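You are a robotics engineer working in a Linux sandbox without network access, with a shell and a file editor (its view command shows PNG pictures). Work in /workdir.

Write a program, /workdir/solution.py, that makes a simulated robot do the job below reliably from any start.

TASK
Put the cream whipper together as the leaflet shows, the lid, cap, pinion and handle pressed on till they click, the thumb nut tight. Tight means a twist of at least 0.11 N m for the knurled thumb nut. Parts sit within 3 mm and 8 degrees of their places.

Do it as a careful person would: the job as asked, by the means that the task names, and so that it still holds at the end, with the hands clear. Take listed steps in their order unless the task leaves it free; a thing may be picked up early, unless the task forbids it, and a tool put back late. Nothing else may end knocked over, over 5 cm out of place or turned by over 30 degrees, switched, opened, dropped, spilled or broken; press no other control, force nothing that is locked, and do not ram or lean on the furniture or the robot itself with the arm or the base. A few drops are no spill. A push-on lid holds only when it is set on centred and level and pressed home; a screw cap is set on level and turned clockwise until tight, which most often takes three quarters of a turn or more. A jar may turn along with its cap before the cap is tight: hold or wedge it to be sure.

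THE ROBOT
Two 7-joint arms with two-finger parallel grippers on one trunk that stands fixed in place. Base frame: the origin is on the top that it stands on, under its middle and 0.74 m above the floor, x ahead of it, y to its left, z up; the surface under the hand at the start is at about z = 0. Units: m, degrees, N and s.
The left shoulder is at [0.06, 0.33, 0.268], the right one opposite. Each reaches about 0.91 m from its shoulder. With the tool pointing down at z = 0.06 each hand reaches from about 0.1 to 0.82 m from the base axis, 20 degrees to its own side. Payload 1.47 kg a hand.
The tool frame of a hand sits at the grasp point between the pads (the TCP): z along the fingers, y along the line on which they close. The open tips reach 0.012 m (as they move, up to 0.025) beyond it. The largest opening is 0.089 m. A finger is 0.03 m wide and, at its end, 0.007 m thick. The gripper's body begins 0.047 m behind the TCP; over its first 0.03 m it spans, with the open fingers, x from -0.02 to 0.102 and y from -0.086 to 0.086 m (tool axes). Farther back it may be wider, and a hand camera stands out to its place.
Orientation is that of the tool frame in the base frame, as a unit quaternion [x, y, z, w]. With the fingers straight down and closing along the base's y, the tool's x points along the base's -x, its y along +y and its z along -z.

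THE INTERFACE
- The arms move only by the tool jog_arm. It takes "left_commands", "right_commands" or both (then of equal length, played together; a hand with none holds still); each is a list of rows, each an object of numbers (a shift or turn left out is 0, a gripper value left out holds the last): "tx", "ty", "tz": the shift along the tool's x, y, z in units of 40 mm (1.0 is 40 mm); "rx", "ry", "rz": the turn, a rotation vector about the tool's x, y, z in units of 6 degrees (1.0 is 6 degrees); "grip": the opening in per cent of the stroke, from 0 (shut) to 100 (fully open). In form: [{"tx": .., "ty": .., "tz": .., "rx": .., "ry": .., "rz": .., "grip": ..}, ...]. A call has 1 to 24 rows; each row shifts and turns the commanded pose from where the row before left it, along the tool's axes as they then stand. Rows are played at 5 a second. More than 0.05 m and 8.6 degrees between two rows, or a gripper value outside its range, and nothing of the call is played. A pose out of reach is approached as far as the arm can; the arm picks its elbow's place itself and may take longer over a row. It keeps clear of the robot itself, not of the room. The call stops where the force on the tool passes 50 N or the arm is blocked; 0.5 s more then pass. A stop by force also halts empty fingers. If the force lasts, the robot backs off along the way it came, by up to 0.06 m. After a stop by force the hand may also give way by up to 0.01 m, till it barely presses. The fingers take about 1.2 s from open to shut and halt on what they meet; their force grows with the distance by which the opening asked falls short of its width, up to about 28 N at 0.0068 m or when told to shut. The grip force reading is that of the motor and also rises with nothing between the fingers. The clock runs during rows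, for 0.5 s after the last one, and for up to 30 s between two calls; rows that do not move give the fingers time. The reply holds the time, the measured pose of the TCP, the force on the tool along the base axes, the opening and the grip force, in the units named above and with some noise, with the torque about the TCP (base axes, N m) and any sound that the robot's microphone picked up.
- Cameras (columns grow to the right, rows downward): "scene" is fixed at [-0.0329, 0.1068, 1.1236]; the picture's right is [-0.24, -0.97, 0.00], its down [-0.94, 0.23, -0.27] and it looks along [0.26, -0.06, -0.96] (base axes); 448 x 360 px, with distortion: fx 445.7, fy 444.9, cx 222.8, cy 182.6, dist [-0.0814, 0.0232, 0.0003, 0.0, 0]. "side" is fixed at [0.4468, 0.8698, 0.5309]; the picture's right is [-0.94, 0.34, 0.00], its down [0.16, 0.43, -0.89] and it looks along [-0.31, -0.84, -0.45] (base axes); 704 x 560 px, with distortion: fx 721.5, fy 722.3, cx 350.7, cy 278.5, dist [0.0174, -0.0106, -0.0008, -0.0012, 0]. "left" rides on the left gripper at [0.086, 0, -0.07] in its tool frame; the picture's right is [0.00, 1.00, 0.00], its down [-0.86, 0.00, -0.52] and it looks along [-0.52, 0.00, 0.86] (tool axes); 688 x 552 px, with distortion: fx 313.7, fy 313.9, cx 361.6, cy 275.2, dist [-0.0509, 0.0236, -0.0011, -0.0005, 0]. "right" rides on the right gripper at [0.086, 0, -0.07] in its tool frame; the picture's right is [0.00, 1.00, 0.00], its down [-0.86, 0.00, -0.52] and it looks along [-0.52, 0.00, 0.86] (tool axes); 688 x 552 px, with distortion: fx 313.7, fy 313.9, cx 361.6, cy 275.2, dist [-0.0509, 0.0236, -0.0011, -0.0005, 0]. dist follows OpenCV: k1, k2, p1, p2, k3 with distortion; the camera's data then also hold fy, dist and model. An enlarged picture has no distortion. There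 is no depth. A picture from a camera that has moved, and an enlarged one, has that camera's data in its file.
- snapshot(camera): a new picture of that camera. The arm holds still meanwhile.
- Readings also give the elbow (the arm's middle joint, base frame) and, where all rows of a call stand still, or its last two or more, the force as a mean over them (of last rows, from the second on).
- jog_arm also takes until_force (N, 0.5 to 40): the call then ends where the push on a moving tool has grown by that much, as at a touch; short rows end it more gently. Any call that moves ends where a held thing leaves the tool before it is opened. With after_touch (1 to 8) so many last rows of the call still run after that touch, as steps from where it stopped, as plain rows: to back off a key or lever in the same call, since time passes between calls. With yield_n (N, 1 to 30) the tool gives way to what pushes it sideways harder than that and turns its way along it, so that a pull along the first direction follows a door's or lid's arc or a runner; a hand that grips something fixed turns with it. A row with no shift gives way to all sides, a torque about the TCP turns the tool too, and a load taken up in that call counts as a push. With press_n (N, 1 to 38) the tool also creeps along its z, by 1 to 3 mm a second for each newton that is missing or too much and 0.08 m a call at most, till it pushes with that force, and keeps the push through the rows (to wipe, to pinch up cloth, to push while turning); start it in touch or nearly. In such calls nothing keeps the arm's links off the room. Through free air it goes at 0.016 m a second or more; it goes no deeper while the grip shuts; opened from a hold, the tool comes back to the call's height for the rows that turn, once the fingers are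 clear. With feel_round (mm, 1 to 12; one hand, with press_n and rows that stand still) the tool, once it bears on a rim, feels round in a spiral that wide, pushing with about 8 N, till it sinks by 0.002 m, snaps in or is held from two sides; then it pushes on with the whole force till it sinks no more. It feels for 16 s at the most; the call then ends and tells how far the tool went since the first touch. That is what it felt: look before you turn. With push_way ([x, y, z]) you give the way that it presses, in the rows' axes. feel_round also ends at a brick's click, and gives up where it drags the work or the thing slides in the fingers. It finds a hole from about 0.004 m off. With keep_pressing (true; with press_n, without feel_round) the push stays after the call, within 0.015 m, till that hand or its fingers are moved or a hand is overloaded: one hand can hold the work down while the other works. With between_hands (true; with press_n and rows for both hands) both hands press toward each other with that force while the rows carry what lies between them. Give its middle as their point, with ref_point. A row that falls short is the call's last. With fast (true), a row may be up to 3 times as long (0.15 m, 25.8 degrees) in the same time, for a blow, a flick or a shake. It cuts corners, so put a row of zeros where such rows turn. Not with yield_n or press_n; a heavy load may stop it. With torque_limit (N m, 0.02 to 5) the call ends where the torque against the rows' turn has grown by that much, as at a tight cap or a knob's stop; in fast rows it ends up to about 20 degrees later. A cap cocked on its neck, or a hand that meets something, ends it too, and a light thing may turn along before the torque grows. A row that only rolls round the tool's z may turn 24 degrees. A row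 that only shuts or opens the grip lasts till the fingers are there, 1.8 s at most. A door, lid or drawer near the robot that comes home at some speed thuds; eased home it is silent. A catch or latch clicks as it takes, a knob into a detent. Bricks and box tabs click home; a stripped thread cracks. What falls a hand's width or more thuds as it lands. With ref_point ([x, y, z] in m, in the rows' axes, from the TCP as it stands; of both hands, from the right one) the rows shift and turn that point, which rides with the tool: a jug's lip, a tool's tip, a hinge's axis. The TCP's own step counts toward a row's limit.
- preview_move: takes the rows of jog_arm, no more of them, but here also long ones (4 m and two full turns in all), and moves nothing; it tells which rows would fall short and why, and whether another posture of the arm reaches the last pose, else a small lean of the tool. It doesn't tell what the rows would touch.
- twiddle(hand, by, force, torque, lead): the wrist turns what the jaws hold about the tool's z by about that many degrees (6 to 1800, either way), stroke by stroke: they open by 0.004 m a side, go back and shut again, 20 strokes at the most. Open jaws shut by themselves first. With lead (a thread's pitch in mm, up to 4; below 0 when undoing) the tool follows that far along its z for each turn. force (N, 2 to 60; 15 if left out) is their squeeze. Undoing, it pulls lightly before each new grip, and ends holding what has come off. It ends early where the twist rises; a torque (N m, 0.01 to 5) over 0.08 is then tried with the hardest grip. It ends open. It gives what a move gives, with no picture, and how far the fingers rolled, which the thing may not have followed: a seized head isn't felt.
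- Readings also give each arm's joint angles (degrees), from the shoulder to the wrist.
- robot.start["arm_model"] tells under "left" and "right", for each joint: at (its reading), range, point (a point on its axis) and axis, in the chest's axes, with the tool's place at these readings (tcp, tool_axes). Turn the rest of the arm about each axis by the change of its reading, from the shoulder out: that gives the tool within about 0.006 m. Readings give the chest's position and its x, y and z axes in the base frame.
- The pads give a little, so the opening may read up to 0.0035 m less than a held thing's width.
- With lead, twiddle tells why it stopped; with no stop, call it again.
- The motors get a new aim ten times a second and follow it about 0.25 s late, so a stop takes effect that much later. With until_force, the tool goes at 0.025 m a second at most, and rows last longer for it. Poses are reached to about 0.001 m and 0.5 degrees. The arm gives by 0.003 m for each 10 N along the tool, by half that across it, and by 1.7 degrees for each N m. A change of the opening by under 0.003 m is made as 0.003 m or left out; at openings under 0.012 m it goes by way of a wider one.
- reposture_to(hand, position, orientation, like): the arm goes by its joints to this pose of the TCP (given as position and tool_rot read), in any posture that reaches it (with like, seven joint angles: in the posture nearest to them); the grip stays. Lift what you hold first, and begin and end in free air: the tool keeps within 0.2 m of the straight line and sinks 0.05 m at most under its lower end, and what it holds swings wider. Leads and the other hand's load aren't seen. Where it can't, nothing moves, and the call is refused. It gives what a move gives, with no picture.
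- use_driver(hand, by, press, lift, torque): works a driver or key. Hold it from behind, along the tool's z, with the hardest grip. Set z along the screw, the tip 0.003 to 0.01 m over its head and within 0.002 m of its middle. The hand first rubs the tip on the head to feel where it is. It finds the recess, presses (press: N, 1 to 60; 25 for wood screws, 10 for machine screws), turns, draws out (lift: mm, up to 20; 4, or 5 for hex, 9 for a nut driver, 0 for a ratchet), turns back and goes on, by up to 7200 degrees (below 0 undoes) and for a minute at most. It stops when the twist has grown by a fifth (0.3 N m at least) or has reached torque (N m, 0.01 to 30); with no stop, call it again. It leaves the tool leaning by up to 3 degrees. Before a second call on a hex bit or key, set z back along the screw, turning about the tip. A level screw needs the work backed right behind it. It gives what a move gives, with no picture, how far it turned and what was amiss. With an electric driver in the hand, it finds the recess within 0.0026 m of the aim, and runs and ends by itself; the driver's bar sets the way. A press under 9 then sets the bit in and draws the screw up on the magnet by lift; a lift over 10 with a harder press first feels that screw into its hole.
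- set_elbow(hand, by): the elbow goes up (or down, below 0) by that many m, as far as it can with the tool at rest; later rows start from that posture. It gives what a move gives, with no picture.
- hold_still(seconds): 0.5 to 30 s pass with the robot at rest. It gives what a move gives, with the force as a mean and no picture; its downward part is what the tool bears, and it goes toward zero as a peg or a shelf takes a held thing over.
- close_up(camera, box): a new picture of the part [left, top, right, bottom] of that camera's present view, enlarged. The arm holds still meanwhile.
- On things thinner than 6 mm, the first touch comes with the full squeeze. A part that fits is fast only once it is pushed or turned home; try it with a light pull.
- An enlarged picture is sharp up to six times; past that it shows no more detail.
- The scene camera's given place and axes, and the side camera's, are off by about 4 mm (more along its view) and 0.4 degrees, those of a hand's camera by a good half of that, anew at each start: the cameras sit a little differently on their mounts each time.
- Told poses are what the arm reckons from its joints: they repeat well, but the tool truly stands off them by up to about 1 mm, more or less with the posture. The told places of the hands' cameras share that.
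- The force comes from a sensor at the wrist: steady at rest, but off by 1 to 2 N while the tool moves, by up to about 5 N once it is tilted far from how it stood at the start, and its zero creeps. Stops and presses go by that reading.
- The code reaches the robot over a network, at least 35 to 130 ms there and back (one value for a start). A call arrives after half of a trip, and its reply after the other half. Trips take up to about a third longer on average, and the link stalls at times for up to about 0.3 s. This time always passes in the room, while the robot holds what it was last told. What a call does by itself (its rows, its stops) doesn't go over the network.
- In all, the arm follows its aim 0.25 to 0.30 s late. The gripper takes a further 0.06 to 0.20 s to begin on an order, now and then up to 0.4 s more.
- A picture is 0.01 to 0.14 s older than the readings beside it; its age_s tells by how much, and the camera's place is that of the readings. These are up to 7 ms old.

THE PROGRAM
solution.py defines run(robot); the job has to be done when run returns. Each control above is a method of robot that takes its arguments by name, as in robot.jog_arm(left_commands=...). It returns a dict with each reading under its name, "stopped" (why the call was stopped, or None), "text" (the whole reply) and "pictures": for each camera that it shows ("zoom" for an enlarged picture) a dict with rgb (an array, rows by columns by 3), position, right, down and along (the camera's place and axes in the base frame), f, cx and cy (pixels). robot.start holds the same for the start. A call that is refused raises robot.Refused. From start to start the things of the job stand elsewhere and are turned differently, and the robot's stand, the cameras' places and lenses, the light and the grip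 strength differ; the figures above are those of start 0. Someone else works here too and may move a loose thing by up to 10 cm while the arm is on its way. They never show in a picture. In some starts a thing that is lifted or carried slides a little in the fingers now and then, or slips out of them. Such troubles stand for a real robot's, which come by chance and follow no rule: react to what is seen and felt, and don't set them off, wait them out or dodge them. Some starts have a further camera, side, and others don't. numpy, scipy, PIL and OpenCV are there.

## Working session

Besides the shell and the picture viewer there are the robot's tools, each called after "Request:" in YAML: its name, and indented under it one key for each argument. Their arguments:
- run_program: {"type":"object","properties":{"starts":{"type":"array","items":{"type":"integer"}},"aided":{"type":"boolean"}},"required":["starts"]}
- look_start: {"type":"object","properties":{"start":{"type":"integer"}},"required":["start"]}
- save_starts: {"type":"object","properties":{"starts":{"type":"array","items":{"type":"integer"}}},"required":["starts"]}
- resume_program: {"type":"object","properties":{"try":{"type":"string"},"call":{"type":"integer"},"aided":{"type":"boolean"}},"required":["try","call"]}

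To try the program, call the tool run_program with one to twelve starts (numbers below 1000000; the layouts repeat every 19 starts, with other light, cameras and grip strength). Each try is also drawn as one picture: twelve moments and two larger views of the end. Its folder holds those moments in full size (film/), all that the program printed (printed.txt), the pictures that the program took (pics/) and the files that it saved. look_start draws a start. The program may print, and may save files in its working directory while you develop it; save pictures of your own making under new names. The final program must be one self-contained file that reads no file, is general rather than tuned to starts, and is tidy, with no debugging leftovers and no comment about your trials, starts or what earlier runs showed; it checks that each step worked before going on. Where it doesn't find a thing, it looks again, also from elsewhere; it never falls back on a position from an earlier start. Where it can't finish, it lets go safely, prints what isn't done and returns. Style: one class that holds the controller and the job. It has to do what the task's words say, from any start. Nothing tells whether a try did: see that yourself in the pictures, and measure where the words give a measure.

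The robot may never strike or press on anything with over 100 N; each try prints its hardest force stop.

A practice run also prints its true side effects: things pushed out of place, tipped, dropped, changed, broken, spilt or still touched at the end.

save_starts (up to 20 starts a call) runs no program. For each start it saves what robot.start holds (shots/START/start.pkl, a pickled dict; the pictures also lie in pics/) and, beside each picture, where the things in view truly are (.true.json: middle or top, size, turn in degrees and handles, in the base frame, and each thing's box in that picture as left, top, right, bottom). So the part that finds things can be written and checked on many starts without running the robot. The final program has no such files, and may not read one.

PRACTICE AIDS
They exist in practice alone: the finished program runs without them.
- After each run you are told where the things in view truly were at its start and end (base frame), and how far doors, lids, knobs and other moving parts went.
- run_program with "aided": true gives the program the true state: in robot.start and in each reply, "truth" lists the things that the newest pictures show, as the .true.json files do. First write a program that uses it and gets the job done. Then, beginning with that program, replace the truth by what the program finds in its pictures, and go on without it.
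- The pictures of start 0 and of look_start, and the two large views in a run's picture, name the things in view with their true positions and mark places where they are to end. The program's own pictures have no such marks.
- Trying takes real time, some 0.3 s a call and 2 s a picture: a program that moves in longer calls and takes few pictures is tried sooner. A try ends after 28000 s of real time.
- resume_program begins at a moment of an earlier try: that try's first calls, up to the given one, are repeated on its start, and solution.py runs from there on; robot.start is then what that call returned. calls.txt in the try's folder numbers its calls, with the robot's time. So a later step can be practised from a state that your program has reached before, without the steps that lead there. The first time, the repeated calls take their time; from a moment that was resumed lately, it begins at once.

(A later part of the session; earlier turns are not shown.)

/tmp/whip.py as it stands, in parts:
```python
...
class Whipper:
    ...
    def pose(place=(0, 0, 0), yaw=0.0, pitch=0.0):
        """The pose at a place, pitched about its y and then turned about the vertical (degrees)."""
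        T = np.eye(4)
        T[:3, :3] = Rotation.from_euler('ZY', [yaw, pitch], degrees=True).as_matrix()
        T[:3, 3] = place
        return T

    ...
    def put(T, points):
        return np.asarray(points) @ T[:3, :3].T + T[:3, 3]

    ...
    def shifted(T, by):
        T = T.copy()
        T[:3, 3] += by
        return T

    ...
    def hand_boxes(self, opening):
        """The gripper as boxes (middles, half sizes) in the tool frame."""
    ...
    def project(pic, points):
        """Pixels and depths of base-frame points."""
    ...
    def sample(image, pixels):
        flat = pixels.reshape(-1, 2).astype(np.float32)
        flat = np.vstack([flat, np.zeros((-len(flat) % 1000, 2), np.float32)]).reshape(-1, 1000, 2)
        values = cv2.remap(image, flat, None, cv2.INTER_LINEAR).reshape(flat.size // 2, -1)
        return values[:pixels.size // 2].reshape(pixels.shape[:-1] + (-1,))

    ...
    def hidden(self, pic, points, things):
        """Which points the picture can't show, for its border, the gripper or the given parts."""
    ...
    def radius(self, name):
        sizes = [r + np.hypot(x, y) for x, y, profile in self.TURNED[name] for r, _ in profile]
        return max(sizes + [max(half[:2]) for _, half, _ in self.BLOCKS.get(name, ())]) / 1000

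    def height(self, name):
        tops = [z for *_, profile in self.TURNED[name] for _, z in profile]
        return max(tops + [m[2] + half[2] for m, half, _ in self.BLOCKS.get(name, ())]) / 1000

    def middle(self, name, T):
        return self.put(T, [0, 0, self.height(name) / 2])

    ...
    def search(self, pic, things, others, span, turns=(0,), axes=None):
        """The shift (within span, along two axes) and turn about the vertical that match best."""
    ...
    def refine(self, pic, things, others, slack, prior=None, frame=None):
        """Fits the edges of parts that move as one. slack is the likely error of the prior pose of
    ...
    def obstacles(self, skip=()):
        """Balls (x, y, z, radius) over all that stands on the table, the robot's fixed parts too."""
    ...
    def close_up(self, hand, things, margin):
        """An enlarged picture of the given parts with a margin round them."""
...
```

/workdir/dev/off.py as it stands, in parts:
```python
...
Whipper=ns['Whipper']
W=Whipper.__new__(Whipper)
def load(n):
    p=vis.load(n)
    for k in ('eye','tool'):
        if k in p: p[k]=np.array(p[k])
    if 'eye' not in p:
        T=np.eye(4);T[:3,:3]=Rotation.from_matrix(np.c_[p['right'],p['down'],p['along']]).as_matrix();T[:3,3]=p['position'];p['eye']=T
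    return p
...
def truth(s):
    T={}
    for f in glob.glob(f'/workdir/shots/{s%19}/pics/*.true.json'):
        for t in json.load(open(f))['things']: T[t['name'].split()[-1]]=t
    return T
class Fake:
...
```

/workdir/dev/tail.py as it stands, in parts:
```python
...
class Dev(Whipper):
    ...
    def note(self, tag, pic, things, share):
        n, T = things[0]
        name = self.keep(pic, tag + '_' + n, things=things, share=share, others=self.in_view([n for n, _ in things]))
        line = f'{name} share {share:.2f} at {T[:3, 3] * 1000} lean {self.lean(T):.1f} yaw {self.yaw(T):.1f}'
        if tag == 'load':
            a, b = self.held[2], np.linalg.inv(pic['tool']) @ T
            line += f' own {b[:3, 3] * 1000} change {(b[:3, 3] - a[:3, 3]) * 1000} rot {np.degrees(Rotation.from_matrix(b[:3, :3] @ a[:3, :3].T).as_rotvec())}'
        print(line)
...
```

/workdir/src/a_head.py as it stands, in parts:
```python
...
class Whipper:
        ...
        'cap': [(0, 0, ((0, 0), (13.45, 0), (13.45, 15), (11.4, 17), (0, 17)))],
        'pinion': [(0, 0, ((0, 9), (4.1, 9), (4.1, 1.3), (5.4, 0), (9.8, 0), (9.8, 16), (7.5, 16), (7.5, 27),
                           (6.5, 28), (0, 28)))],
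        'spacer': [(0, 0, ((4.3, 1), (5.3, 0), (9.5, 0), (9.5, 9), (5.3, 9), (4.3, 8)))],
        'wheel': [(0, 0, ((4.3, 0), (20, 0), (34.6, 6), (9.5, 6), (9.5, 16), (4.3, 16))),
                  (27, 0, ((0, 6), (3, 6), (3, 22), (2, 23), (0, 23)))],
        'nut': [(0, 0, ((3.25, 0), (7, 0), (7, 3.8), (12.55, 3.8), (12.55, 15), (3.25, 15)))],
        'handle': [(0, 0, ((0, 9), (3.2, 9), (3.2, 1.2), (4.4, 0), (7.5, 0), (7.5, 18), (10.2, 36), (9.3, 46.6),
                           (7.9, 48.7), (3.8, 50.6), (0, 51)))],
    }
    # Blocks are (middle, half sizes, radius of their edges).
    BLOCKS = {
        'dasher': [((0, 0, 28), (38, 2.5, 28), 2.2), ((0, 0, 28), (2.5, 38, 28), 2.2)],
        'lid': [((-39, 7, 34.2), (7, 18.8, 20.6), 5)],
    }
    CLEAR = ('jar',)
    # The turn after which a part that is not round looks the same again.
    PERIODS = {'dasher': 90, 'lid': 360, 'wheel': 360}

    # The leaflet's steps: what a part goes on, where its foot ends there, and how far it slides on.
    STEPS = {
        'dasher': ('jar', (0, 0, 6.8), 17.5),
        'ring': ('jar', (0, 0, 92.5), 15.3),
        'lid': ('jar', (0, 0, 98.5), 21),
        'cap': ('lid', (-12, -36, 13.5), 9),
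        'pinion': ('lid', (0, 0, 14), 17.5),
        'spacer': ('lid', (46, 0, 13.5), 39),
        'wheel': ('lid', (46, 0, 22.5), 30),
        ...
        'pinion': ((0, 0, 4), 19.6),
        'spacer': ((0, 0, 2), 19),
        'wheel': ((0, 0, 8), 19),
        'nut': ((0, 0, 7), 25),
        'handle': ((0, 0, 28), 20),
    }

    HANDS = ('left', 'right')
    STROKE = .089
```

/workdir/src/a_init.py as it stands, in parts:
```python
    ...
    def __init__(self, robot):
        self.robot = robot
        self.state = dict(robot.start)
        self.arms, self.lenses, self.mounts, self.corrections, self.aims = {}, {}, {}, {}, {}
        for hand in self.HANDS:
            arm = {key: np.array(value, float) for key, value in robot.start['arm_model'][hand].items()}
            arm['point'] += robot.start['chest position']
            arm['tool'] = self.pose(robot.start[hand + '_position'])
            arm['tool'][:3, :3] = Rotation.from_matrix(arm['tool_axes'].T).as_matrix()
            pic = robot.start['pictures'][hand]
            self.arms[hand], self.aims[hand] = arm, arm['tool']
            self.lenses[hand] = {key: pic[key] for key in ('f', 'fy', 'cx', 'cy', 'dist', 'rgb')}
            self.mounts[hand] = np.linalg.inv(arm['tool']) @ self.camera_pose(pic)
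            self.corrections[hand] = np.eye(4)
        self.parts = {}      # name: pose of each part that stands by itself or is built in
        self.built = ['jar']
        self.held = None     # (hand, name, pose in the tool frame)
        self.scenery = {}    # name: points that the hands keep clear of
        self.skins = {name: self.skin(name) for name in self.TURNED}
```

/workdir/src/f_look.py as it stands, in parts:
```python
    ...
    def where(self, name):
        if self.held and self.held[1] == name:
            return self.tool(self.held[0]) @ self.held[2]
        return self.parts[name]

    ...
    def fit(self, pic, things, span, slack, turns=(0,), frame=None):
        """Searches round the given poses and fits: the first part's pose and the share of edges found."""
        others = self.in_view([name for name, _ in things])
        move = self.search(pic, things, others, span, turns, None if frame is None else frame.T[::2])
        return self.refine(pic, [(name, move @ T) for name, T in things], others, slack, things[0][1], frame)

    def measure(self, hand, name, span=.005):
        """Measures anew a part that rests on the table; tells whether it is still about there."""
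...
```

View /workdir/v/a.png

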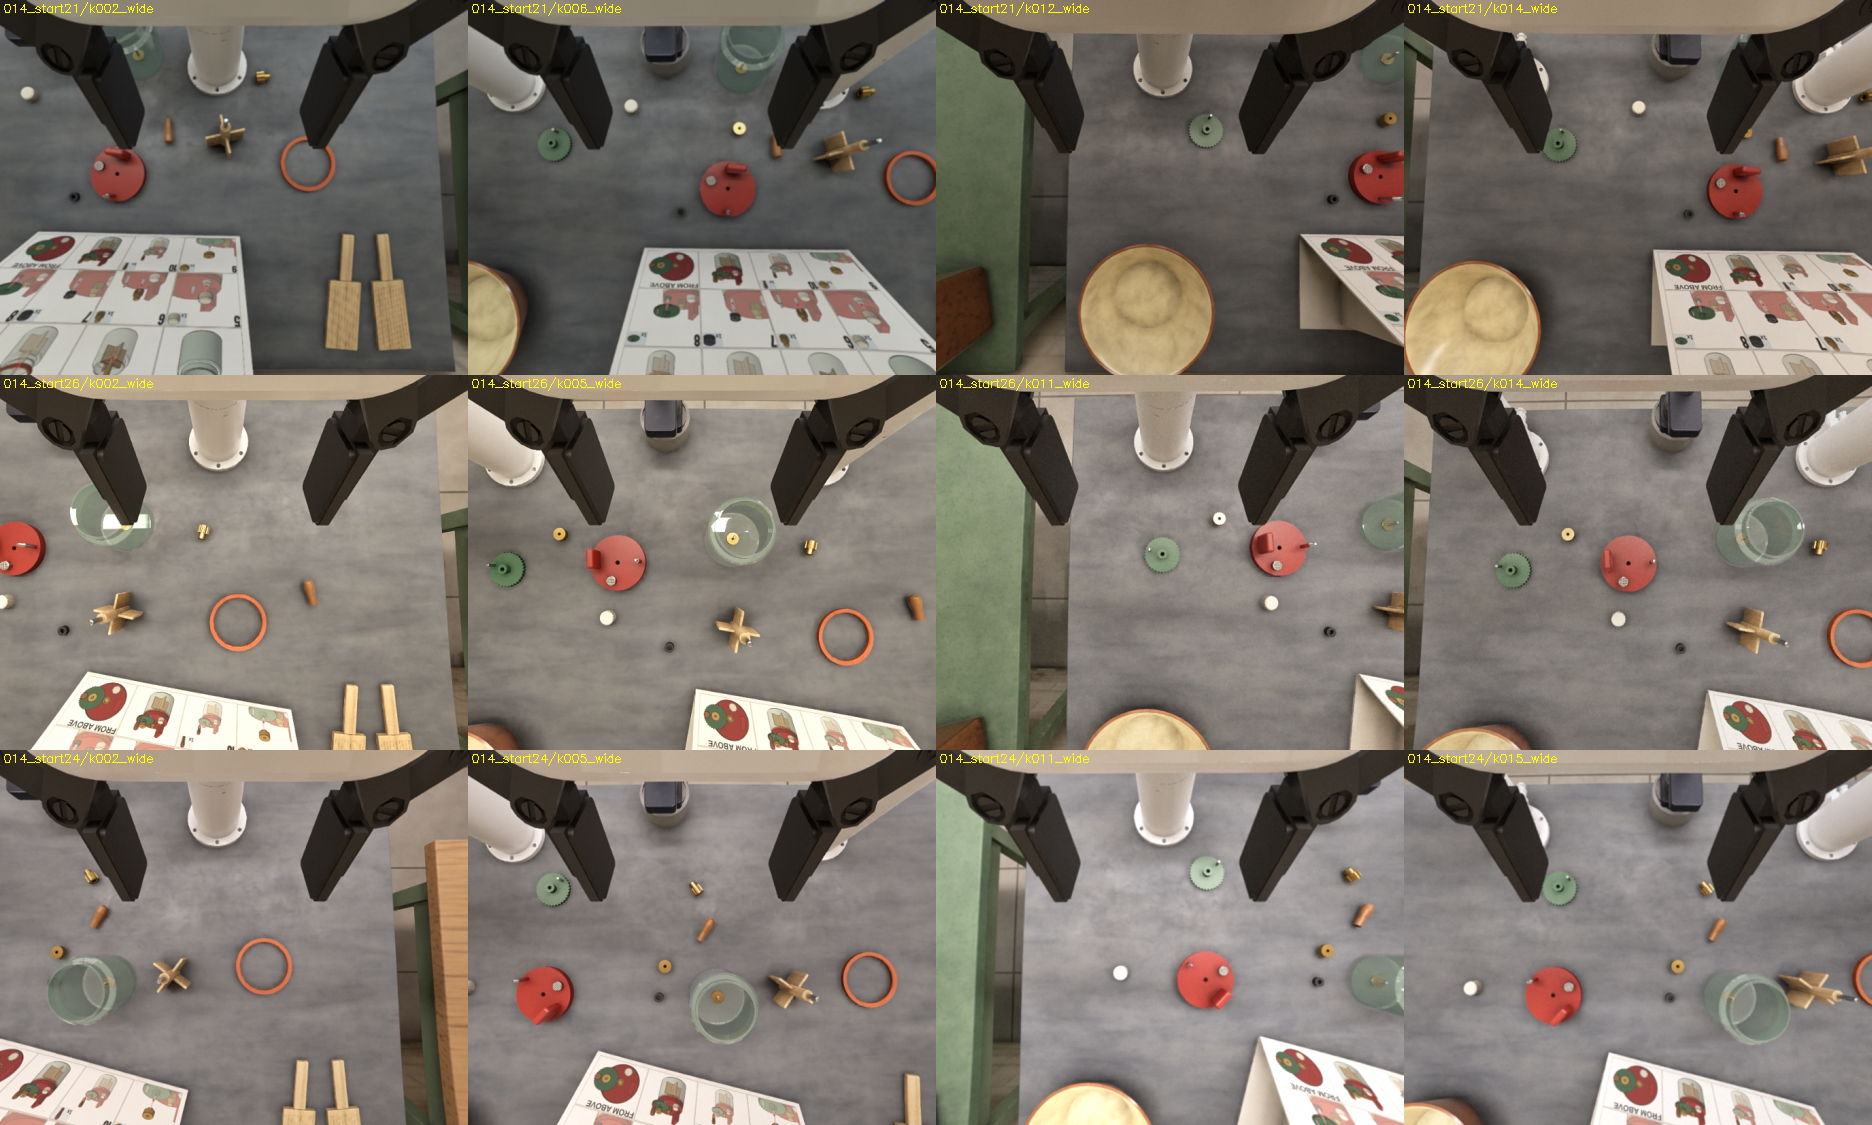

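```bash
cd /workdir && python3 - <<'EOF'
s=open('src/a_head.py').read()
s=s.replace("""                           (7.9, 48.7), (3.8, 50.6), (0, 51)))],
""","""                           (7.9, 48.7), (3.8, 50.6), (0, 51)))],
        'bowl': [(0, 0, ((0, 0), (70, 0), (116, 79), (110, 79), (0, 60)))],
""")
s=s.replace("""    # The leaflet's steps""","""    # The leans (degrees) at which a part comes to rest, where it does not only stand upright.
    RESTS = {'cap': (0, 90, 180), 'pinion': (0, 90, 180), 'spacer': (0, 90), 'nut': (0, 90, 180), 'handle': (0, 86)}
    # A thing's patch as seen from above (height, inner and outer radius) and its colour against the
    # table's: the ranges of log brightness, of red over green and of yellow over blue.
    LOOKS = {
        'jar': ((50, 0, 50), (-.6, .6), (-.2, -.04), (-.06, .13)),
        'lid': ((13, 0, 54), (-1.5, 1), (.28, 1.4), (.12, .85)),
        'ring': ((5, 50, 56), (-.8, .6), (.3, .8), (.3, .9)),
        'wheel': ((6, 0, 32), (-1, .7), (-.55, -.08), (.03, .26)),
        'dasher': ((38, 0, 26), (-1.1, .7), (.09, .33), (.2, .66)),
        'handle': ((9, 0, 10), (-1, .5), (.2, .5), (.3, .8)),
        'pinion': ((10, 0, 10), (-1.3, 1.2), (0, .38), (.25, 1.3)),
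        'nut': ((12, 0, 11), (-1.3, 1.3), (-.06, .38), (.2, 1.3)),
        'cap': ((14, 0, 12), (.25, 1.5), (-.08, .12), (-.08, .25)),
        'spacer': ((6, 0, 8), (-3, -.2), (-.1, .12), (-.1, .14)),
        'bowl': ((70, 0, 100), (-.6, 1), (-.03, .16), (.16, .7)),
    }
    SMALL = ('handle', 'pinion', 'nut', 'cap', 'spacer')

    # The leaflet's steps""")
open('src/a_head.py','w').write(s)
s=open('src/f_look.py').read()
s=s.replace("""        move = self.search(pic, things, others, span, turns, None if frame is None else frame.T[::2])
        return self.refine(pic, [(name, move @ T) for name, T in things], others, slack, things[0][1], frame)
""","""        move = self.search(pic, things, others, span, turns, None if frame is None else frame.T[::2])
        prior = None if frame is None else things[0][1]
        return self.refine(pic, [(name, move @ T) for name, T in things], others, slack, prior, frame)
""")
open('src/f_look.py','w').write(s)
EOF
cat > src/f_find.py <<'EOF'

    # ------------------------------------------------------------------ finding things

    def uncovered(self, pic, skip=()):
        """The pixels that show neither the robot nor a known thing."""
        clear = np.ones(pic['rgb'].shape[:2], np.uint8)
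        balls = self.obstacles(skip)
        if self.held:
            points = self.put(self.where(self.held[1]), self.skins[self.held[1]])
            balls = np.vstack([balls, np.c_[points, np.zeros(len(points))]])
        pixels, depth = self.project(pic, balls[:, :3])
        sizes = (balls[:, 3] + .006) * pic['f'] / np.maximum(depth, .03)
        for pixel, size in zip(pixels[depth > .03].clip(-3000, 3000), sizes[depth > .03]):
            cv2.circle(clear, pixel.round().astype(int).tolist(), int(size + .5), 0, -1)
        if 'tool' in pic:
            middles, halves = self.hand_boxes(pic['opening'])
            signs = np.array(list(itertools.product((-1, 1), repeat=3)))
            for i in [0, *range(5, len(middles))]:
                pixels, depth = self.project(pic, self.put(pic['tool'], middles[i] + signs * (halves[i] + .001)))
                if (depth > .01).sum() > 3:
                    cv2.fillConvexPoly(clear, cv2.convexHull(pixels[depth > .01].astype(np.int32)), 0)
        return clear.astype(np.float32)

    def from_above(self, pic, image, level):
        """An image of the picture's size laid out over the table's cells, as seen at a height."""
        pixels, depth = self.project(pic, self.cells + [0, 0, level])
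        pixels[depth < .03] = -9
        return cv2.remap(image, pixels.astype(np.float32), None, cv2.INTER_LINEAR)

    def tones(self, pic, clear):
        """Per pixel: brightness against its surroundings, and two hues against the table's."""
        logs = np.log(cv2.GaussianBlur(pic['rgb'], (0, 0), .7).astype(np.float32) + 8)
        tones = logs @ np.float32([[1 / 3, 1, .5], [1 / 3, -1, .5], [1 / 3, 0, -1]])
        table = self.from_above(pic, tones, 0)[self.from_above(pic, clear, 0) > .99]
        table = np.median(table if len(table) else tones.reshape(-1, 3), axis=0)
        filled = np.where(clear > 0, tones[..., 0], table[0])
        tones[..., 0] -= cv2.medianBlur((filled * 45).astype(np.uint8), 101) / 45
        tones[..., 1:] -= table[1:]
        return tones

    def coloured(self, name, tones):
        """From 0 to 1, how well tones go with a thing's colour."""
        low, high = np.float32(self.LOOKS[name][1:]).T
        return np.clip(np.minimum(tones - low, high - tones) / np.float32([.15, .04, .06]) + .5, 0, 1).prod(-1)

    def patches(self, pic, tones, clear, name):
        """The best few spots of a thing's colour and size, as (score, name, place)."""
        level, inner, outer = np.array(self.LOOKS[name][0]) / 1000
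        seen = self.from_above(pic, clear, level)
        match = self.from_above(pic, self.coloured(name, tones) * clear, level)
        span = np.arange(-int((1.3 * outer + .014) / self.CELL), int((1.3 * outer + .014) / self.CELL) + 1)
        r = np.hypot(span, span[:, None]) * self.CELL
        means = []
        for kernel in ((r >= inner) & (r <= outer), (r < inner - .006) | (r > 1.1 * outer + .006) & (r <= r[0].min())):
            kernel = np.float32(kernel / kernel.sum())
            total, share = (cv2.filter2D(a, -1, kernel, borderType=cv2.BORDER_CONSTANT) for a in (match, seen))
            means.append(total / np.maximum(share, .3 if name == 'bowl' else .6))
        score, found = means[0] - means[1], []
        while score.max() > .25 and len(found) < 4:
            place = self.cells[np.unravel_index(score.argmax(), score.shape)]
            found.append((score.max(), name, place))
            score[np.linalg.norm(self.cells - place, axis=-1) < outer + .015] = 0
        return found

    def resting(self, name, place, lean):
        """The pose of a part that rests on the table at that lean, with its middle over a place."""
        T = self.pose(place, 0, lean) @ self.pose((0, 0, -self.height(name) / 2))
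        return self.shifted(T, (0, 0, -self.put(T, self.skins[name])[:, 2].min()))

    def identify(self, pic, wide, tones, names, place):
        """Which of the named things lies about there: (score, name, pose)."""
        best = (0, None, None)
        for name in names:
            for lean in self.RESTS.get(name, (0,)):
                period = 360 if 0 < lean < 180 else self.PERIODS.get(name, 0)
                T, share = self.fit(pic, [(name, self.resting(name, place, lean))], .006 + self.radius(name) / 4,
                                    [5, 5, 2, .1, .1, 8 * (period > 0)], range(0, period, 10) or (0,))
                points = self.put(T, self.skins[name])
                points = points[~self.hidden(wide, points, [(name, T)])]
                if len(points):
                    colour = self.coloured(name, self.sample(tones, self.project(wide, points)[0])).mean()
                    self.note('identify', pic, [(name, T)], share, colour)
                    best = max(best, (share * min(1, .6 + colour), name, T), key=lambda b: b[0])
        return best

    def scan(self, camera, wide, near=None):
        """Goes through the spots in a wide picture that nothing known explains (near a place, if
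        given), and notes the things that close-ups show there."""
        loose = [name for name in self.LOOKS if name not in self.built and name not in (self.held or ())[1:2]]
        clear = self.uncovered(wide)
        tones = self.tones(wide, clear)
        spots = [spot for name in loose for spot in self.patches(wide, tones, clear, name)]
        checked = []
        for score, name, place in sorted(spots, key=lambda s: (s[1] in self.SMALL, -s[0])):
            small = name in self.SMALL
            pixel = self.project(wide, place + [0, 0, self.LOOKS[name][0][0] / 1000])[0]
            if (near is not None and np.linalg.norm(place[:2] - near[:2]) > .17
                    or small and self.sample(clear, pixel)[0] < .5
                    or any(np.linalg.norm(place - p) < r for p, r in checked)):
                continue
            pic = self.close_up(camera, [(name, self.resting(name, place, 0))], .022)
            names = [n for n in loose if n in self.SMALL] if small else [name]
            print('spot', name, place, round(score, 2))
            score, name, T = self.identify(pic, wide, tones, names, place)
            print('  ->', name, round(score, 2))
            if score > .35:
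                self.parts[name] = T
                clear = self.uncovered(wide)
            if score > .35 or small:
                checked.append((place, .02))

    def find_leaflet(self, pics):
        """Puts the leaning leaflet, found by its bright border, among the scenery."""
        def sheet(across, up):
            return np.c_[(up - .5) * .193, across * .21, up * .265]

        along, up = np.linspace(-.95, .95, 12), np.linspace(.05, .7, 8)
        inner, outer = (np.vstack([sheet(along, np.full(12, d / .33)) * [1, 1, d > 0],
                                   sheet(np.full(8, d / .21 - 1), up), sheet(np.full(8, 1 - d / .21), up)])
                        for d in (.008, -.008))
        places = np.stack(np.meshgrid(np.arange(.35, .85, .008), np.arange(-.5, .6, .008), [0]), -1).reshape(-1, 1, 3)
        images = []
        for pic in pics:
            bright = np.log(pic['rgb'].astype(np.float32) + 8).mean(2)
            images.append(np.dstack([cv2.dilate(bright, np.ones((3, 3))), self.uncovered(pic)]))
        best = (0, None)
        for yaw in range(-36, 37, 3):
            score = 0
            for pic, image in zip(pics, images):
                a, b = (self.sample(image, self.project(pic, places + self.put(self.pose(yaw=yaw), p))[0])
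                        for p in (inner, outer))
                score += (np.clip(a[..., 0] - b[..., 0], -.4, .4) * (a[..., 1] + b[..., 1] > 1.99)).sum(1)
            if score.max() > best[0]:
                best = score.max(), self.pose(places[score.argmax(), 0], yaw)
        print('leaflet', best[0], best[1][:2, 3], self.yaw(best[1]))
        if best[0] < 6:
            return False
        across, up = (a.ravel() for a in np.meshgrid(np.linspace(-1, 1, 25), np.linspace(0, 1, 19)))
        points = self.put(best[1], sheet(across, up))
        self.scenery['leaflet'] = np.c_[points, np.full(len(points), .014)]
        return True
EOF
python3 - <<'EOF'
s=open('/workdir/src/a_head.py').read()
s=s.replace("    STROKE = .089\n","    STROKE = .089\n    CELL = .002\n")
open('/workdir/src/a_head.py','w').write(s)
s=open('/workdir/src/a_init.py').read()
s=s.replace("self.built = ['jar']","self.built = []")
s+="""        self.cells = np.stack(np.meshgrid(np.arange(-.1, .75, self.CELL), np.arange(-.64, .68, self.CELL), [0]), -1)[:, :, 0]
"""
open('/workdir/src/a_init.py','w').write(s)
EOF
cat > dev/t.py <<'EOF'
from off import *
import time
for s in range(19,29):
    w=Whipper(Fake(s%19)); tr=truth(s)
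    pics=[load(f) for f in sorted(glob.glob(f'runs/014_start{s}/k*wide.png'))]
    t0=time.time(); w.find_leaflet(pics); print('   true',tr['leaflet']['centre'],tr['leaflet']['yaw']+90,time.time()-t0)
    for k,p in enumerate(pics):
        clear=w.uncovered(p); tones=w.tones(p,clear)
        sp=[x for n in w.LOOKS for x in w.patches(p,tones,clear,n)]
        out=[]
        for sc,n,pl in sp:
            d={m:np.linalg.norm(pl[:2]-t['centre'][:2]) for m,t in tr.items() if m in w.LOOKS}; m=min(d,key=d.get)
            if m==n and d[m]<.03: out.append('%s %.2f/%d'%(n,sc,d[m]*1e3))
            elif d[m]>w.radius(m)+.02: out.append('[%s %.2f %.2f,%.2f]'%(n,sc,pl[0],pl[1]))
        if s<23: print(s,k,' '.join(out))
EOF
python3 dev/t.py
```

```text
leaflet 25.967442 [ 0.57 -0.02] 3.0000000000000004
   true [0.563, -0.02, 0.133] 3.0 2.6642167568206787
19 0 jar 0.44/24 lid 0.83/21 ring 1.00/1 wheel 0.96/4 dasher 0.78/8 [dasher 0.61 0.56,0.48] [dasher 0.60 0.56,0.56] [dasher 0.57 0.65,0.47] [pinion 0.79 0.48,0.57] [pinion 0.79 0.48,0.50] [nut 0.79 0.48,0.50] [nut 0.79 0.48,0.57] [cap 0.71 0.55,0.19] [cap 0.70 0.63,0.19] [cap 0.49 0.57,0.19] [cap 0.48 0.09,0.51] [spacer 0.69 0.70,0.15]
19 1 jar 0.44/6 lid 0.96/7 ring 1.00/1 wheel 0.97/2 dasher 0.70/12 [dasher 0.56 0.49,0.46] [dasher 0.56 0.56,0.46] [dasher 0.49 0.61,0.45] handle 0.86/12 [handle 0.81 0.57,-0.39] handle 0.68/13 [pinion 0.77 0.58,-0.39] [pinion 0.76 0.48,0.49] nut 0.92/6 [nut 0.77 0.47,0.49] [nut 0.76 0.57,-0.39] cap 1.00/3 [cap 0.52 0.09,-0.10] [cap 0.51 0.06,0.13] [cap 0.48 0.05,-0.12] spacer 0.98/4 [spacer 0.86 0.60,-0.33] [spacer 0.84 0.57,0.54] [spacer 0.83 0.63,-0.39]
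19 2 lid 0.96/1 wheel 0.47/18 [dasher 0.49 0.51,-0.50] [dasher 0.44 0.52,-0.42] [dasher 0.42 0.55,-0.39] handle 0.88/8 nut 0.94/2 [nut 0.90 0.51,-0.64] cap 1.00/2 [cap 0.61 0.65,-0.22] [cap 0.48 0.03,0.17] spacer 0.93/2 [spacer 0.81 0.68,-0.21] [spacer 0.79 0.12,-0.29] [spacer 0.79 0.69,-0.62] [bowl 0.93 0.58,-0.46]
19 3 jar 0.48/19 lid 0.97/1 ring 0.99/1 wheel 0.90/2 [dasher 0.65 0.52,-0.49] [dasher 0.36 0.53,-0.40] [dasher 0.26 0.61,-0.49] handle 0.82/10 handle 0.68/14 [handle 0.68 0.56,-0.41] [handle 0.59 0.54,-0.42] pinion 0.98/2 nut 0.93/3 cap 1.00/2 [cap 0.90 0.08,0.29] [cap 0.55 0.06,0.08] [cap 0.44 0.10,0.30] [spacer 0.72 0.51,-0.44] [spacer 0.65 0.50,-0.47] [spacer 0.65 0.52,-0.41] [spacer 0.60 0.50,-0.49] [bowl 1.00 0.58,-0.46] [bowl 0.26 0.49,-0.39]
leaflet 25.367622 [0.61 0.08] -3.0000000000000004
   true [0.608, 0.083, 0.133] -3.0 2.6463420391082764
20 0 jar 0.51/26 lid 0.96/1 ring 1.00/2 wheel 0.97/3 dasher 0.71/1 [dasher 0.58 0.61,0.53] [dasher 0.58 0.61,0.61] [dasher 0.53 0.54,0.61] pinion 0.99/2 [pinion 0.78 0.53,0.55] nut 0.97/2 [nut 0.79 0.53,0.55] cap 0.88/4 [cap 0.42 0.22,0.04] [cap 0.32 0.22,0.02] [spacer 0.76 0.57,0.32] [bowl 0.33 0.60,0.55]
20 1 jar 0.49/8 lid 0.97/3 [lid 0.58 0.62,-0.38] ring 1.00/6 [ring 0.38 0.63,-0.41] wheel 0.99/6 [dasher 0.83 0.61,0.50] dasher 0.70/5 [dasher 0.39 0.53,0.51] handle 0.86/8 handle 0.68/17 pinion 0.99/4 [pinion 0.84 0.53,0.54] nut 0.98/1 [nut 0.81 0.52,0.54] cap 1.00/2 [cap 0.52 0.09,-0.30] [cap 0.43 0.04,-0.12] spacer 1.00/2 [spacer 0.76 0.64,-0.33]
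20 2 jar 0.53/26 [jar 0.31 0.44,-0.59] lid 0.97/8 wheel 0.39/14 [wheel 0.38 0.62,-0.61] [dasher 0.42 0.58,-0.35] [dasher 0.33 0.56,-0.46] [dasher 0.32 0.55,-0.38] handle 0.92/9 [handle 0.36 0.67,-0.29] [handle 0.35 0.55,-0.46] [pinion 0.49 0.61,-0.64] [pinion 0.39 0.55,-0.41] nut 0.96/5 [nut 0.87 0.60,-0.63] [nut 0.59 0.64,-0.58] cap 1.00/2 [cap 0.57 0.66,-0.13] [cap 0.55 0.62,-0.13] [cap 0.48 0.56,-0.12] spacer 0.96/5 [spacer 0.74 0.53,-0.13] [spacer 0.71 0.56,-0.35] [spacer 0.69 0.43,-0.58] [bowl 0.97 0.63,-0.40] [bowl 0.29 0.67,-0.51]
20 3 jar 0.44/27 lid 0.96/2 ring 0.74/4 [ring 0.26 0.63,-0.40] wheel 0.98/4 dasher 0.70/13 [dasher 0.44 0.56,-0.45] [dasher 0.40 0.57,-0.35] dasher 0.28/29 [handle 0.65 0.57,-0.38] pinion 0.97/1 [pinion 0.82 0.20,0.35] nut 0.97/4 [nut 0.81 0.20,0.34] cap 1.00/3 [cap 0.84 0.08,0.29] [cap 0.45 0.11,-0.57] [spacer 0.68 0.55,-0.38] [bowl 1.00 0.63,-0.41] [bowl 0.32 0.51,-0.39] [bowl 0.26 0.56,-0.50]
leaflet 26.070564 [0.51 0.16] -0.0
   true [0.512, 0.164, 0.133] -1.0 3.0562846660614014
21 0 lid 0.96/7 ring 1.00/4 dasher 0.68/2 [dasher 0.68 0.59,0.65] [dasher 0.68 0.60,0.57] [dasher 0.59 0.51,0.57] handle 0.86/6 handle 0.68/20 pinion 0.98/3 [pinion 0.78 0.42,0.60] [nut 0.78 0.42,0.60] cap 1.00/1 [cap 0.41 0.22,0.19] [cap 0.33 0.10,0.51] spacer 0.99/4 [spacer 0.74 0.67,0.44]
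21 1 lid 0.96/4 ring 1.00/4 [ring 0.29 0.52,-0.35] wheel 0.99/3 dasher 0.70/4 [dasher 0.63 0.46,-0.37] [dasher 0.31 0.09,0.40] handle 0.73/12 [handle 0.73 0.53,-0.29] [handle 0.69 0.50,-0.30] pinion 0.86/5 [pinion 0.84 0.20,0.41] nut 1.00/4 [nut 0.83 0.20,0.41] cap 1.00/2 [cap 0.82 -0.02,0.56] [cap 0.46 0.09,-0.11] [cap 0.46 0.06,-0.12] spacer 1.00/0 [bowl 0.99 0.54,-0.35] [bowl 0.31 0.50,-0.24]
21 2 [jar 0.52 0.24,-0.63] [jar 0.28 0.31,-0.63] lid 0.94/7 wheel 0.92/4 [wheel 0.75 0.23,-0.63] [wheel 0.67 0.64,-0.64] [wheel 0.58 0.45,-0.64] [dasher 0.48 0.47,-0.42] [dasher 0.45 0.45,-0.35] [dasher 0.41 0.48,-0.29] [dasher 0.39 0.51,-0.45] [handle 0.34 0.67,-0.28] [handle 0.33 0.47,-0.45] [handle 0.33 0.49,-0.47] [pinion 0.38 0.65,-0.27] [pinion 0.38 0.44,-0.34] nut 0.93/9 [nut 0.60 0.56,-0.54] [nut 0.48 0.62,-0.60] [cap 0.68 0.63,-0.54] [cap 0.63 0.59,-0.01] [cap 0.61 0.53,-0.05] [cap 0.58 0.59,-0.05] spacer 0.97/8 [spacer 0.82 0.67,0.11] [spacer 0.78 0.68,-0.52] [spacer 0.74 0.64,0.09] [bowl 0.98 0.54,-0.36]
21 3 lid 0.95/2 [ring 0.27 0.20,0.17] wheel 0.99/5 [wheel 0.54 0.07,-0.57] [wheel 0.29 0.11,-0.57] dasher 0.59/19 [dasher 0.48 0.46,-0.39] [dasher 0.43 0.46,-0.34] [dasher 0.40 0.48,-0.31] handle 0.88/12 pinion 0.80/16 [pinion 0.68 0.21,0.41] [nut 0.63 0.21,0.41] cap 1.00/2 [cap 0.78 0.07,0.29] [cap 0.72 0.12,-0.53] [cap 0.66 0.07,-0.53] spacer 1.00/4 [spacer 0.77 0.12,0.29] [bowl 0.96 0.54,-0.36]
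leaflet 24.343712 [ 0.66 -0.04] 6.000000000000001
   true [0.663, -0.037, 0.133] 6.0 2.9617063999176025
22 0 jar 0.29/21 ring 1.00/2 [wheel 0.29 0.15,-0.04] [dasher 0.83 0.66,0.48] [dasher 0.82 0.66,0.56] dasher 0.72/4 [dasher 0.51 0.58,0.49] handle 0.87/9 handle 0.69/16 pinion 0.92/3 [pinion 0.79 0.58,0.50] [pinion 0.78 0.58,0.57] nut 0.95/2 [nut 0.79 0.58,0.50] [nut 0.79 0.58,0.57] [cap 0.80 0.67,0.17] [cap 0.69 0.64,0.17] spacer 0.91/5 [spacer 0.75 0.12,0.29]
22 1 lid 0.97/8 ring 1.00/4 wheel 0.99/4 dasher 0.75/4 [dasher 0.55 0.58,0.46] [dasher 0.48 0.63,0.46] pinion 0.99/4 [pinion 0.76 0.58,0.49] nut 0.96/4 [nut 0.76 0.58,0.49] cap 1.00/2 spacer 1.00/5
22 2 jar 0.54/26 lid 0.96/3 wheel 1.00/2 [dasher 0.54 0.65,-0.39] [dasher 0.48 0.63,-0.52] [dasher 0.37 0.66,-0.55] [dasher 0.35 0.62,-0.42] [handle 0.44 0.66,-0.37] [handle 0.42 0.63,-0.41] pinion 0.92/2 nut 0.98/2 cap 1.00/2 [cap 0.26 0.24,0.17] spacer 0.97/4 [spacer 0.77 0.69,-0.26] [bowl 0.95 0.68,-0.46] [bowl 0.45 0.50,-0.64]
22 3 jar 0.56/14 lid 0.96/5 [lid 0.34 0.65,-0.44] ring 0.79/2 [ring 0.33 0.68,-0.45] [ring 0.26 0.15,0.22] wheel 1.00/5 [dasher 0.79 0.62,-0.49] dasher 0.69/19 dasher 0.65/21 [dasher 0.34 0.60,-0.42] handle 0.86/9 handle 0.68/17 pinion 0.99/2 [pinion 0.65 0.40,0.26] nut 0.98/2 cap 1.00/2 [cap 0.90 0.08,0.29] spacer 1.00/5 [spacer 0.72 0.40,0.28] [spacer 0.72 0.05,-0.03]
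leaflet 21.950447 [0.63 0.18] -6.000000000000001
   true [0.631, 0.18, 0.133] -7.0 3.027460813522339
leaflet 23.260727 [0.66 0.04] -15.000000000000002
   true [0.663, 0.041, 0.133] -15.0 2.923340082168579
leaflet 25.874933 [ 0.58 -0.04] 6.000000000000001
   true [0.58, -0.043, 0.133] 6.0 2.7368898391723633
leaflet 18.151712 [0.67 0.25] -9.0
   true [0.673, 0.252, 0.133] -10.0 2.7113304138183594
leaflet 20.835732 [0.66 0.19] -3.0000000000000004
   true [0.66, 0.184, 0.133] -3.0 2.8098862171173096
leaflet 21.264925 [ 0.65 -0.04] 3.0000000000000004
   true [0.647, -0.045, 0.133] 4.0 2.6722896099090576
```

```bash
cd /workdir && python3 - <<'EOF'
s=open('src/f_find.py').read()
s=s.replace("""        score, found = means[0] - means[1], []
        while score.max() > .25 and len(found) < 4:""","""        small = name in self.SMALL
        score, found = means[0] - means[1] * (1 + small), []
        while score.max() > .22 + .28 * small and len(found) < 4:""")
s=s.replace(".006 + self.radius(name) / 4,",".006 + self.radius(name) / 3,")
open('src/f_find.py','w').write(s)
s=open('src/a_head.py').read()
s=s.replace("'jar': ((50, 0, 50)","'jar': ((40, 0, 50)")
open('src/a_head.py','w').write(s)
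EOF
cat > dev/t.py <<'EOF'
from off import *
import time,collections
from multiprocessing import Pool
def one(s):
    out=[]
    w=Whipper(Fake(s%19)); tr=truth(s); log=[]
    w.note=lambda tag,pic,th,share,col=0: log.append((th[0][0],round(w.lean(th[0][1])),share,col,th[0][1]))
    for f in sorted(glob.glob(f'runs/014_start{s}/k*.png')):
        p=load(f)
        if 'wide' in f:
            wide=p; clear=w.uncovered(p); tones=w.tones(p,clear); continue
        if 'zoom' not in f: continue
        n=f.split('_')[-1][:-4]; c=np.array([*p['truth']['centre'][:2],0])
        sp=[x for x in w.patches(wide,tones,clear,n) if np.linalg.norm(x[2]-c)<.04]
        if not sp: out.append((n,f,None)); continue
        log.clear(); t0=time.time()
        sc,m,T=w.identify(p,wide,tones,w.SMALL if n in w.SMALL else [n],sp[0][2])
        sco=sorted([(round(sh*min(1,.6+co),2),a,l) for a,l,sh,co,_ in log])[::-1]
        out.append((n,f,m,sco[:2],np.linalg.norm(w.middle(m,T)[:2]-c[:2])*1e3,(w.yaw(T)-p['truth']['yaw']+180)%360-180,time.time()-t0,sp[0][0],np.linalg.norm(sp[0][2]-c)*1e3))
    return out
cv2.setNumThreads(1)
R=sum(Pool(8).map(one,range(19,29)),[])
for n in W.LOOKS:
    r=[x for x in R if x[0]==n]; ok=[x for x in r if x[2]]
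    if not ok: continue
    print(n,len(r),'nospot',[x[1][14:22] for x in r if not x[2]],'scores',np.sort([x[3][0][0] for x in ok]),'err',np.max([x[4] for x in ok]).round(1),'spoterr',np.max([x[8] for x in ok]).round(),'t',np.mean([x[6] for x in ok]).round(1))
    if n in W.SMALL: print('    second',sorted([x[3][1] for x in ok])[-4:])
    for x in ok:
        if x[2]!=n or x[4]>6 or x[3][0][2]!={'pinion':90,'handle':86}.get(n,0) or n in('lid','wheel') and abs(x[5])>3: print('   BAD',x)
EOF
nproc; export OMP_NUM_THREADS=1 OPENBLAS_NUM_THREADS=1; time python3 dev/t.py
```

```text
2
jar 14 nospot ['22/k007_', '24/k006_', '25/k007_', '26/k006_', '28/k006_'] scores [0.16 0.55 0.56 0.57 0.59 0.59 0.59 0.6  0.61] err 4.4 spoterr 30.0 t 0.5
lid 17 nospot [] scores [0.65 0.79 0.81 0.82 0.82 0.84 0.84 0.86 0.86 0.86 0.87 0.88 0.88 0.89 0.89 0.89 0.9 ] err 4.1 spoterr 7.0 t 2.1
   BAD ('lid', 'runs/014_start28/k014_zoom_lid.png', 'lid', [(0.65, 'lid', 0)], np.float64(2.124933423986883), np.float64(-4.160065860681243), 0.614234209060669, np.float32(0.9546788), np.float64(3.6055512754645083))
ring 10 nospot [] scores [0.89 0.91 0.92 0.93 0.93 0.93 0.94 0.94 0.95 0.96] err 5.2 spoterr 6.0 t 0.5
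wheel 14 nospot [] scores [0.52 0.6  0.61 0.62 0.62 0.62 0.63 0.63 0.63 0.63 0.64 0.64 0.64 0.64] err 3.3 spoterr 6.0 t 1.2
dasher 14 nospot ['23/k003_'] scores [0.72 0.85 0.85 0.86 0.86 0.86 0.87 0.87 0.87 0.88 0.88 0.89 0.89] err 5.2 spoterr 14.0 t 1.0
handle 11 nospot [] scores [0.6  0.89 0.9  0.92 0.93 0.93 0.95 0.95 0.95 0.96 0.96] err 5.0 spoterr 12.0 t 5.2
    second [(0.41, 'handle', 0), (0.42, 'handle', 0), (0.44, 'handle', 0), (0.44, 'nut', 90)]
pinion 14 nospot ['23/k018_'] scores [0.48 0.55 0.61 0.61 0.61 0.67 0.67 0.69 0.7  0.71 0.73 0.73 0.76] err 5.1 spoterr 5.0 t 5.0
    second [(np.float32(0.47), 'spacer', 90), (0.48, 'nut', 90), (0.48, 'nut', 90), (0.49, 'nut', 90)]
   BAD ('pinion', 'runs/014_start28/k010_zoom_pinion.png', 'nut', [(0.48, 'nut', 90), (np.float32(0.47), 'spacer', 90)], np.float64(5.073363914837937), np.float64(-82.27898641254836), 1.7635066509246826, np.float32(0.9649236), np.float64(4.000000000000337))
nut 16 nospot ['23/k010_', '23/k019_', '26/k013_'] scores [0.77 0.77 0.77 0.77 0.77 0.78 0.78 0.78 0.79 0.79 0.82 0.82 0.87] err 3.5 spoterr 5.0 t 4.3
    second [(0.49, 'nut', 180), (0.51, 'nut', 180), (0.52, 'nut', 180), (0.86, 'handle', 0)]
cap 15 nospot [] scores [0.75 0.79 0.84 0.84 0.85 0.85 0.86 0.86 0.87 0.88 0.88 0.89 0.89 0.89 0.89] err 5.7 spoterr 7.0 t 5.1
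    second [(0.81, 'cap', 0), (0.82, 'cap', 0), (0.83, 'cap', 0), (0.83, 'cap', 0)]
   BAD ('cap', 'runs/014_start19/k012_zoom_cap.png', 'cap', [(0.88, 'cap', 180), (0.81, 'cap', 0)], np.float64(0.5618476867147132), np.float64(73.99999960660548), 6.208148717880249, np.float32(0.99934965), np.float64(2.2360679775002636))
   BAD ('cap', 'runs/014_start20/k011_zoom_cap.png', 'cap', [(0.88, 'cap', 180), (0.72, 'cap', 0)], np.float64(2.793941259180473), np.float64(170.99999990857168), 5.960040092468262, np.float32(1.0), np.float64(1.0000000000004587))
   BAD ('cap', 'runs/014_start20/k018_zoom_cap.png', 'cap', [(0.89, 'cap', 180), (0.77, 'cap', 0)], np.float64(4.131603122994038), np.float64(170.99999937122385), 5.6778950691223145, np.float32(0.9996603), np.float64(4.123105625617069))
   BAD ('cap', 'runs/014_start21/k010_zoom_cap.png', 'cap', [(0.87, 'cap', 180), (0.78, 'cap', 0)], np.float64(2.234036104809799), np.float64(-125.99999999140007), 7.803052186965942, np.float32(0.9986142), np.float64(2.8284271247463986))
   BAD ('cap', 'runs/014_start21/k017_zoom_cap.png', 'cap', [(0.89, 'cap', 180), (0.8, 'cap', 0)], np.float64(3.089953098164095), np.float64(-126.00000055438102), 5.085928916931152, np.float32(0.99834466), np.float64(2.828427124746673))
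   BAD ('cap', 'runs/014_start22/k015_zoom_cap.png', 'cap', [(0.85, 'cap', 180), (0.76, 'cap', 0)], np.float64(2.4724118564580104), np.float64(-7.999999996261607), 5.731088399887085, np.float32(1.0), np.float64(2.236067977500239))
   BAD ('cap', 'runs/014_start23/k008_zoom_cap.png', 'cap', [(0.89, 'cap', 180), (0.79, 'cap', 0)], np.float64(0.45137630988638383), np.float64(-121.9999999783202), 6.329220533370972, np.float32(0.99912757), np.float64(1.0000000000005516))
   BAD ('cap', 'runs/014_start23/k017_zoom_cap.png', 'cap', [(0.86, 'cap', 180), (0.82, 'cap', 0)], np.float64(1.3127885122823042), np.float64(-121.99999970807451), 5.832363128662109, np.float32(0.99914485), np.float64(1.0000000000005516))
   BAD ('cap', 'runs/014_start24/k014_zoom_cap.png', 'cap', [(0.79, 'cap', 180), (0.68, 'cap', 0)], np.float64(2.5516326028638328), np.float64(96.99999992847711), 5.885696887969971, np.float32(0.9997532), np.float64(2.0000000000001683))
   BAD ('cap', 'runs/014_start25/k014_zoom_cap.png', 'cap', [(0.86, 'cap', 180), (0.83, 'cap', 0)], np.float64(3.201827273030369), np.float64(54.99999997127318), 5.670246839523315, np.float32(0.99925345), np.float64(3.6055512754644234))
   BAD ('cap', 'runs/014_start26/k010_zoom_cap.png', 'cap', [(0.85, 'cap', 180), (0.73, 'cap', 0)], np.float64(2.2826014380190083), np.float64(-158.00000063027562), 5.830065011978149, np.float32(1.0), np.float64(1.9999999999995577))
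   BAD ('cap', 'runs/014_start26/k017_zoom_cap.png', 'cap', [(0.75, 'cap', 180), (0.69, 'cap', 0)], np.float64(0.6799377669563741), np.float64(-158.00000044420665), 5.7693095207214355, np.float32(0.99937725), np.float64(2.0000000000004596))
   BAD ('cap', 'runs/014_start27/k009_zoom_cap.png', 'cap', [(0.84, 'cap', 180), (0.77, 'cap', 0)], np.float64(5.682712954965373), np.float64(-151.00000096736605), 2.206773519515991, np.float32(0.9999678), np.float64(6.708203932499601))
   BAD ('cap', 'runs/014_start27/k019_zoom_cap.png', 'cap', [(0.84, 'cap', 180), (0.78, 'cap', 0)], np.float64(2.3491391269837827), np.float64(-150.99999973223262), 1.4265103340148926, np.float32(1.0), np.float64(2.236067977499565))
   BAD ('cap', 'runs/014_start28/k015_zoom_cap.png', 'cap', [(0.89, 'cap', 180), (0.83, 'cap', 0)], np.float64(2.8419271138394153), np.float64(-111.00000000266552), 1.2738959789276123, np.float32(0.9995755), np.float64(3.6055512754644545))
spacer 17 nospot [] scores [0.71 0.76 0.76 0.79 0.8  0.81 0.83 0.84 0.84 0.84 0.84 0.85 0.85 0.88 0.88 0.89 0.91] err 5.0 spoterr 6.0 t 5.3
    second [(0.33, 'spacer', 90), (np.float32(0.37), 'pinion', 180), (np.float32(0.37), 'pinion', 180), (np.float32(0.52), 'handle', 0)]
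real	1m11.951s
user	2m18.137s
sys	0m3.188s
```

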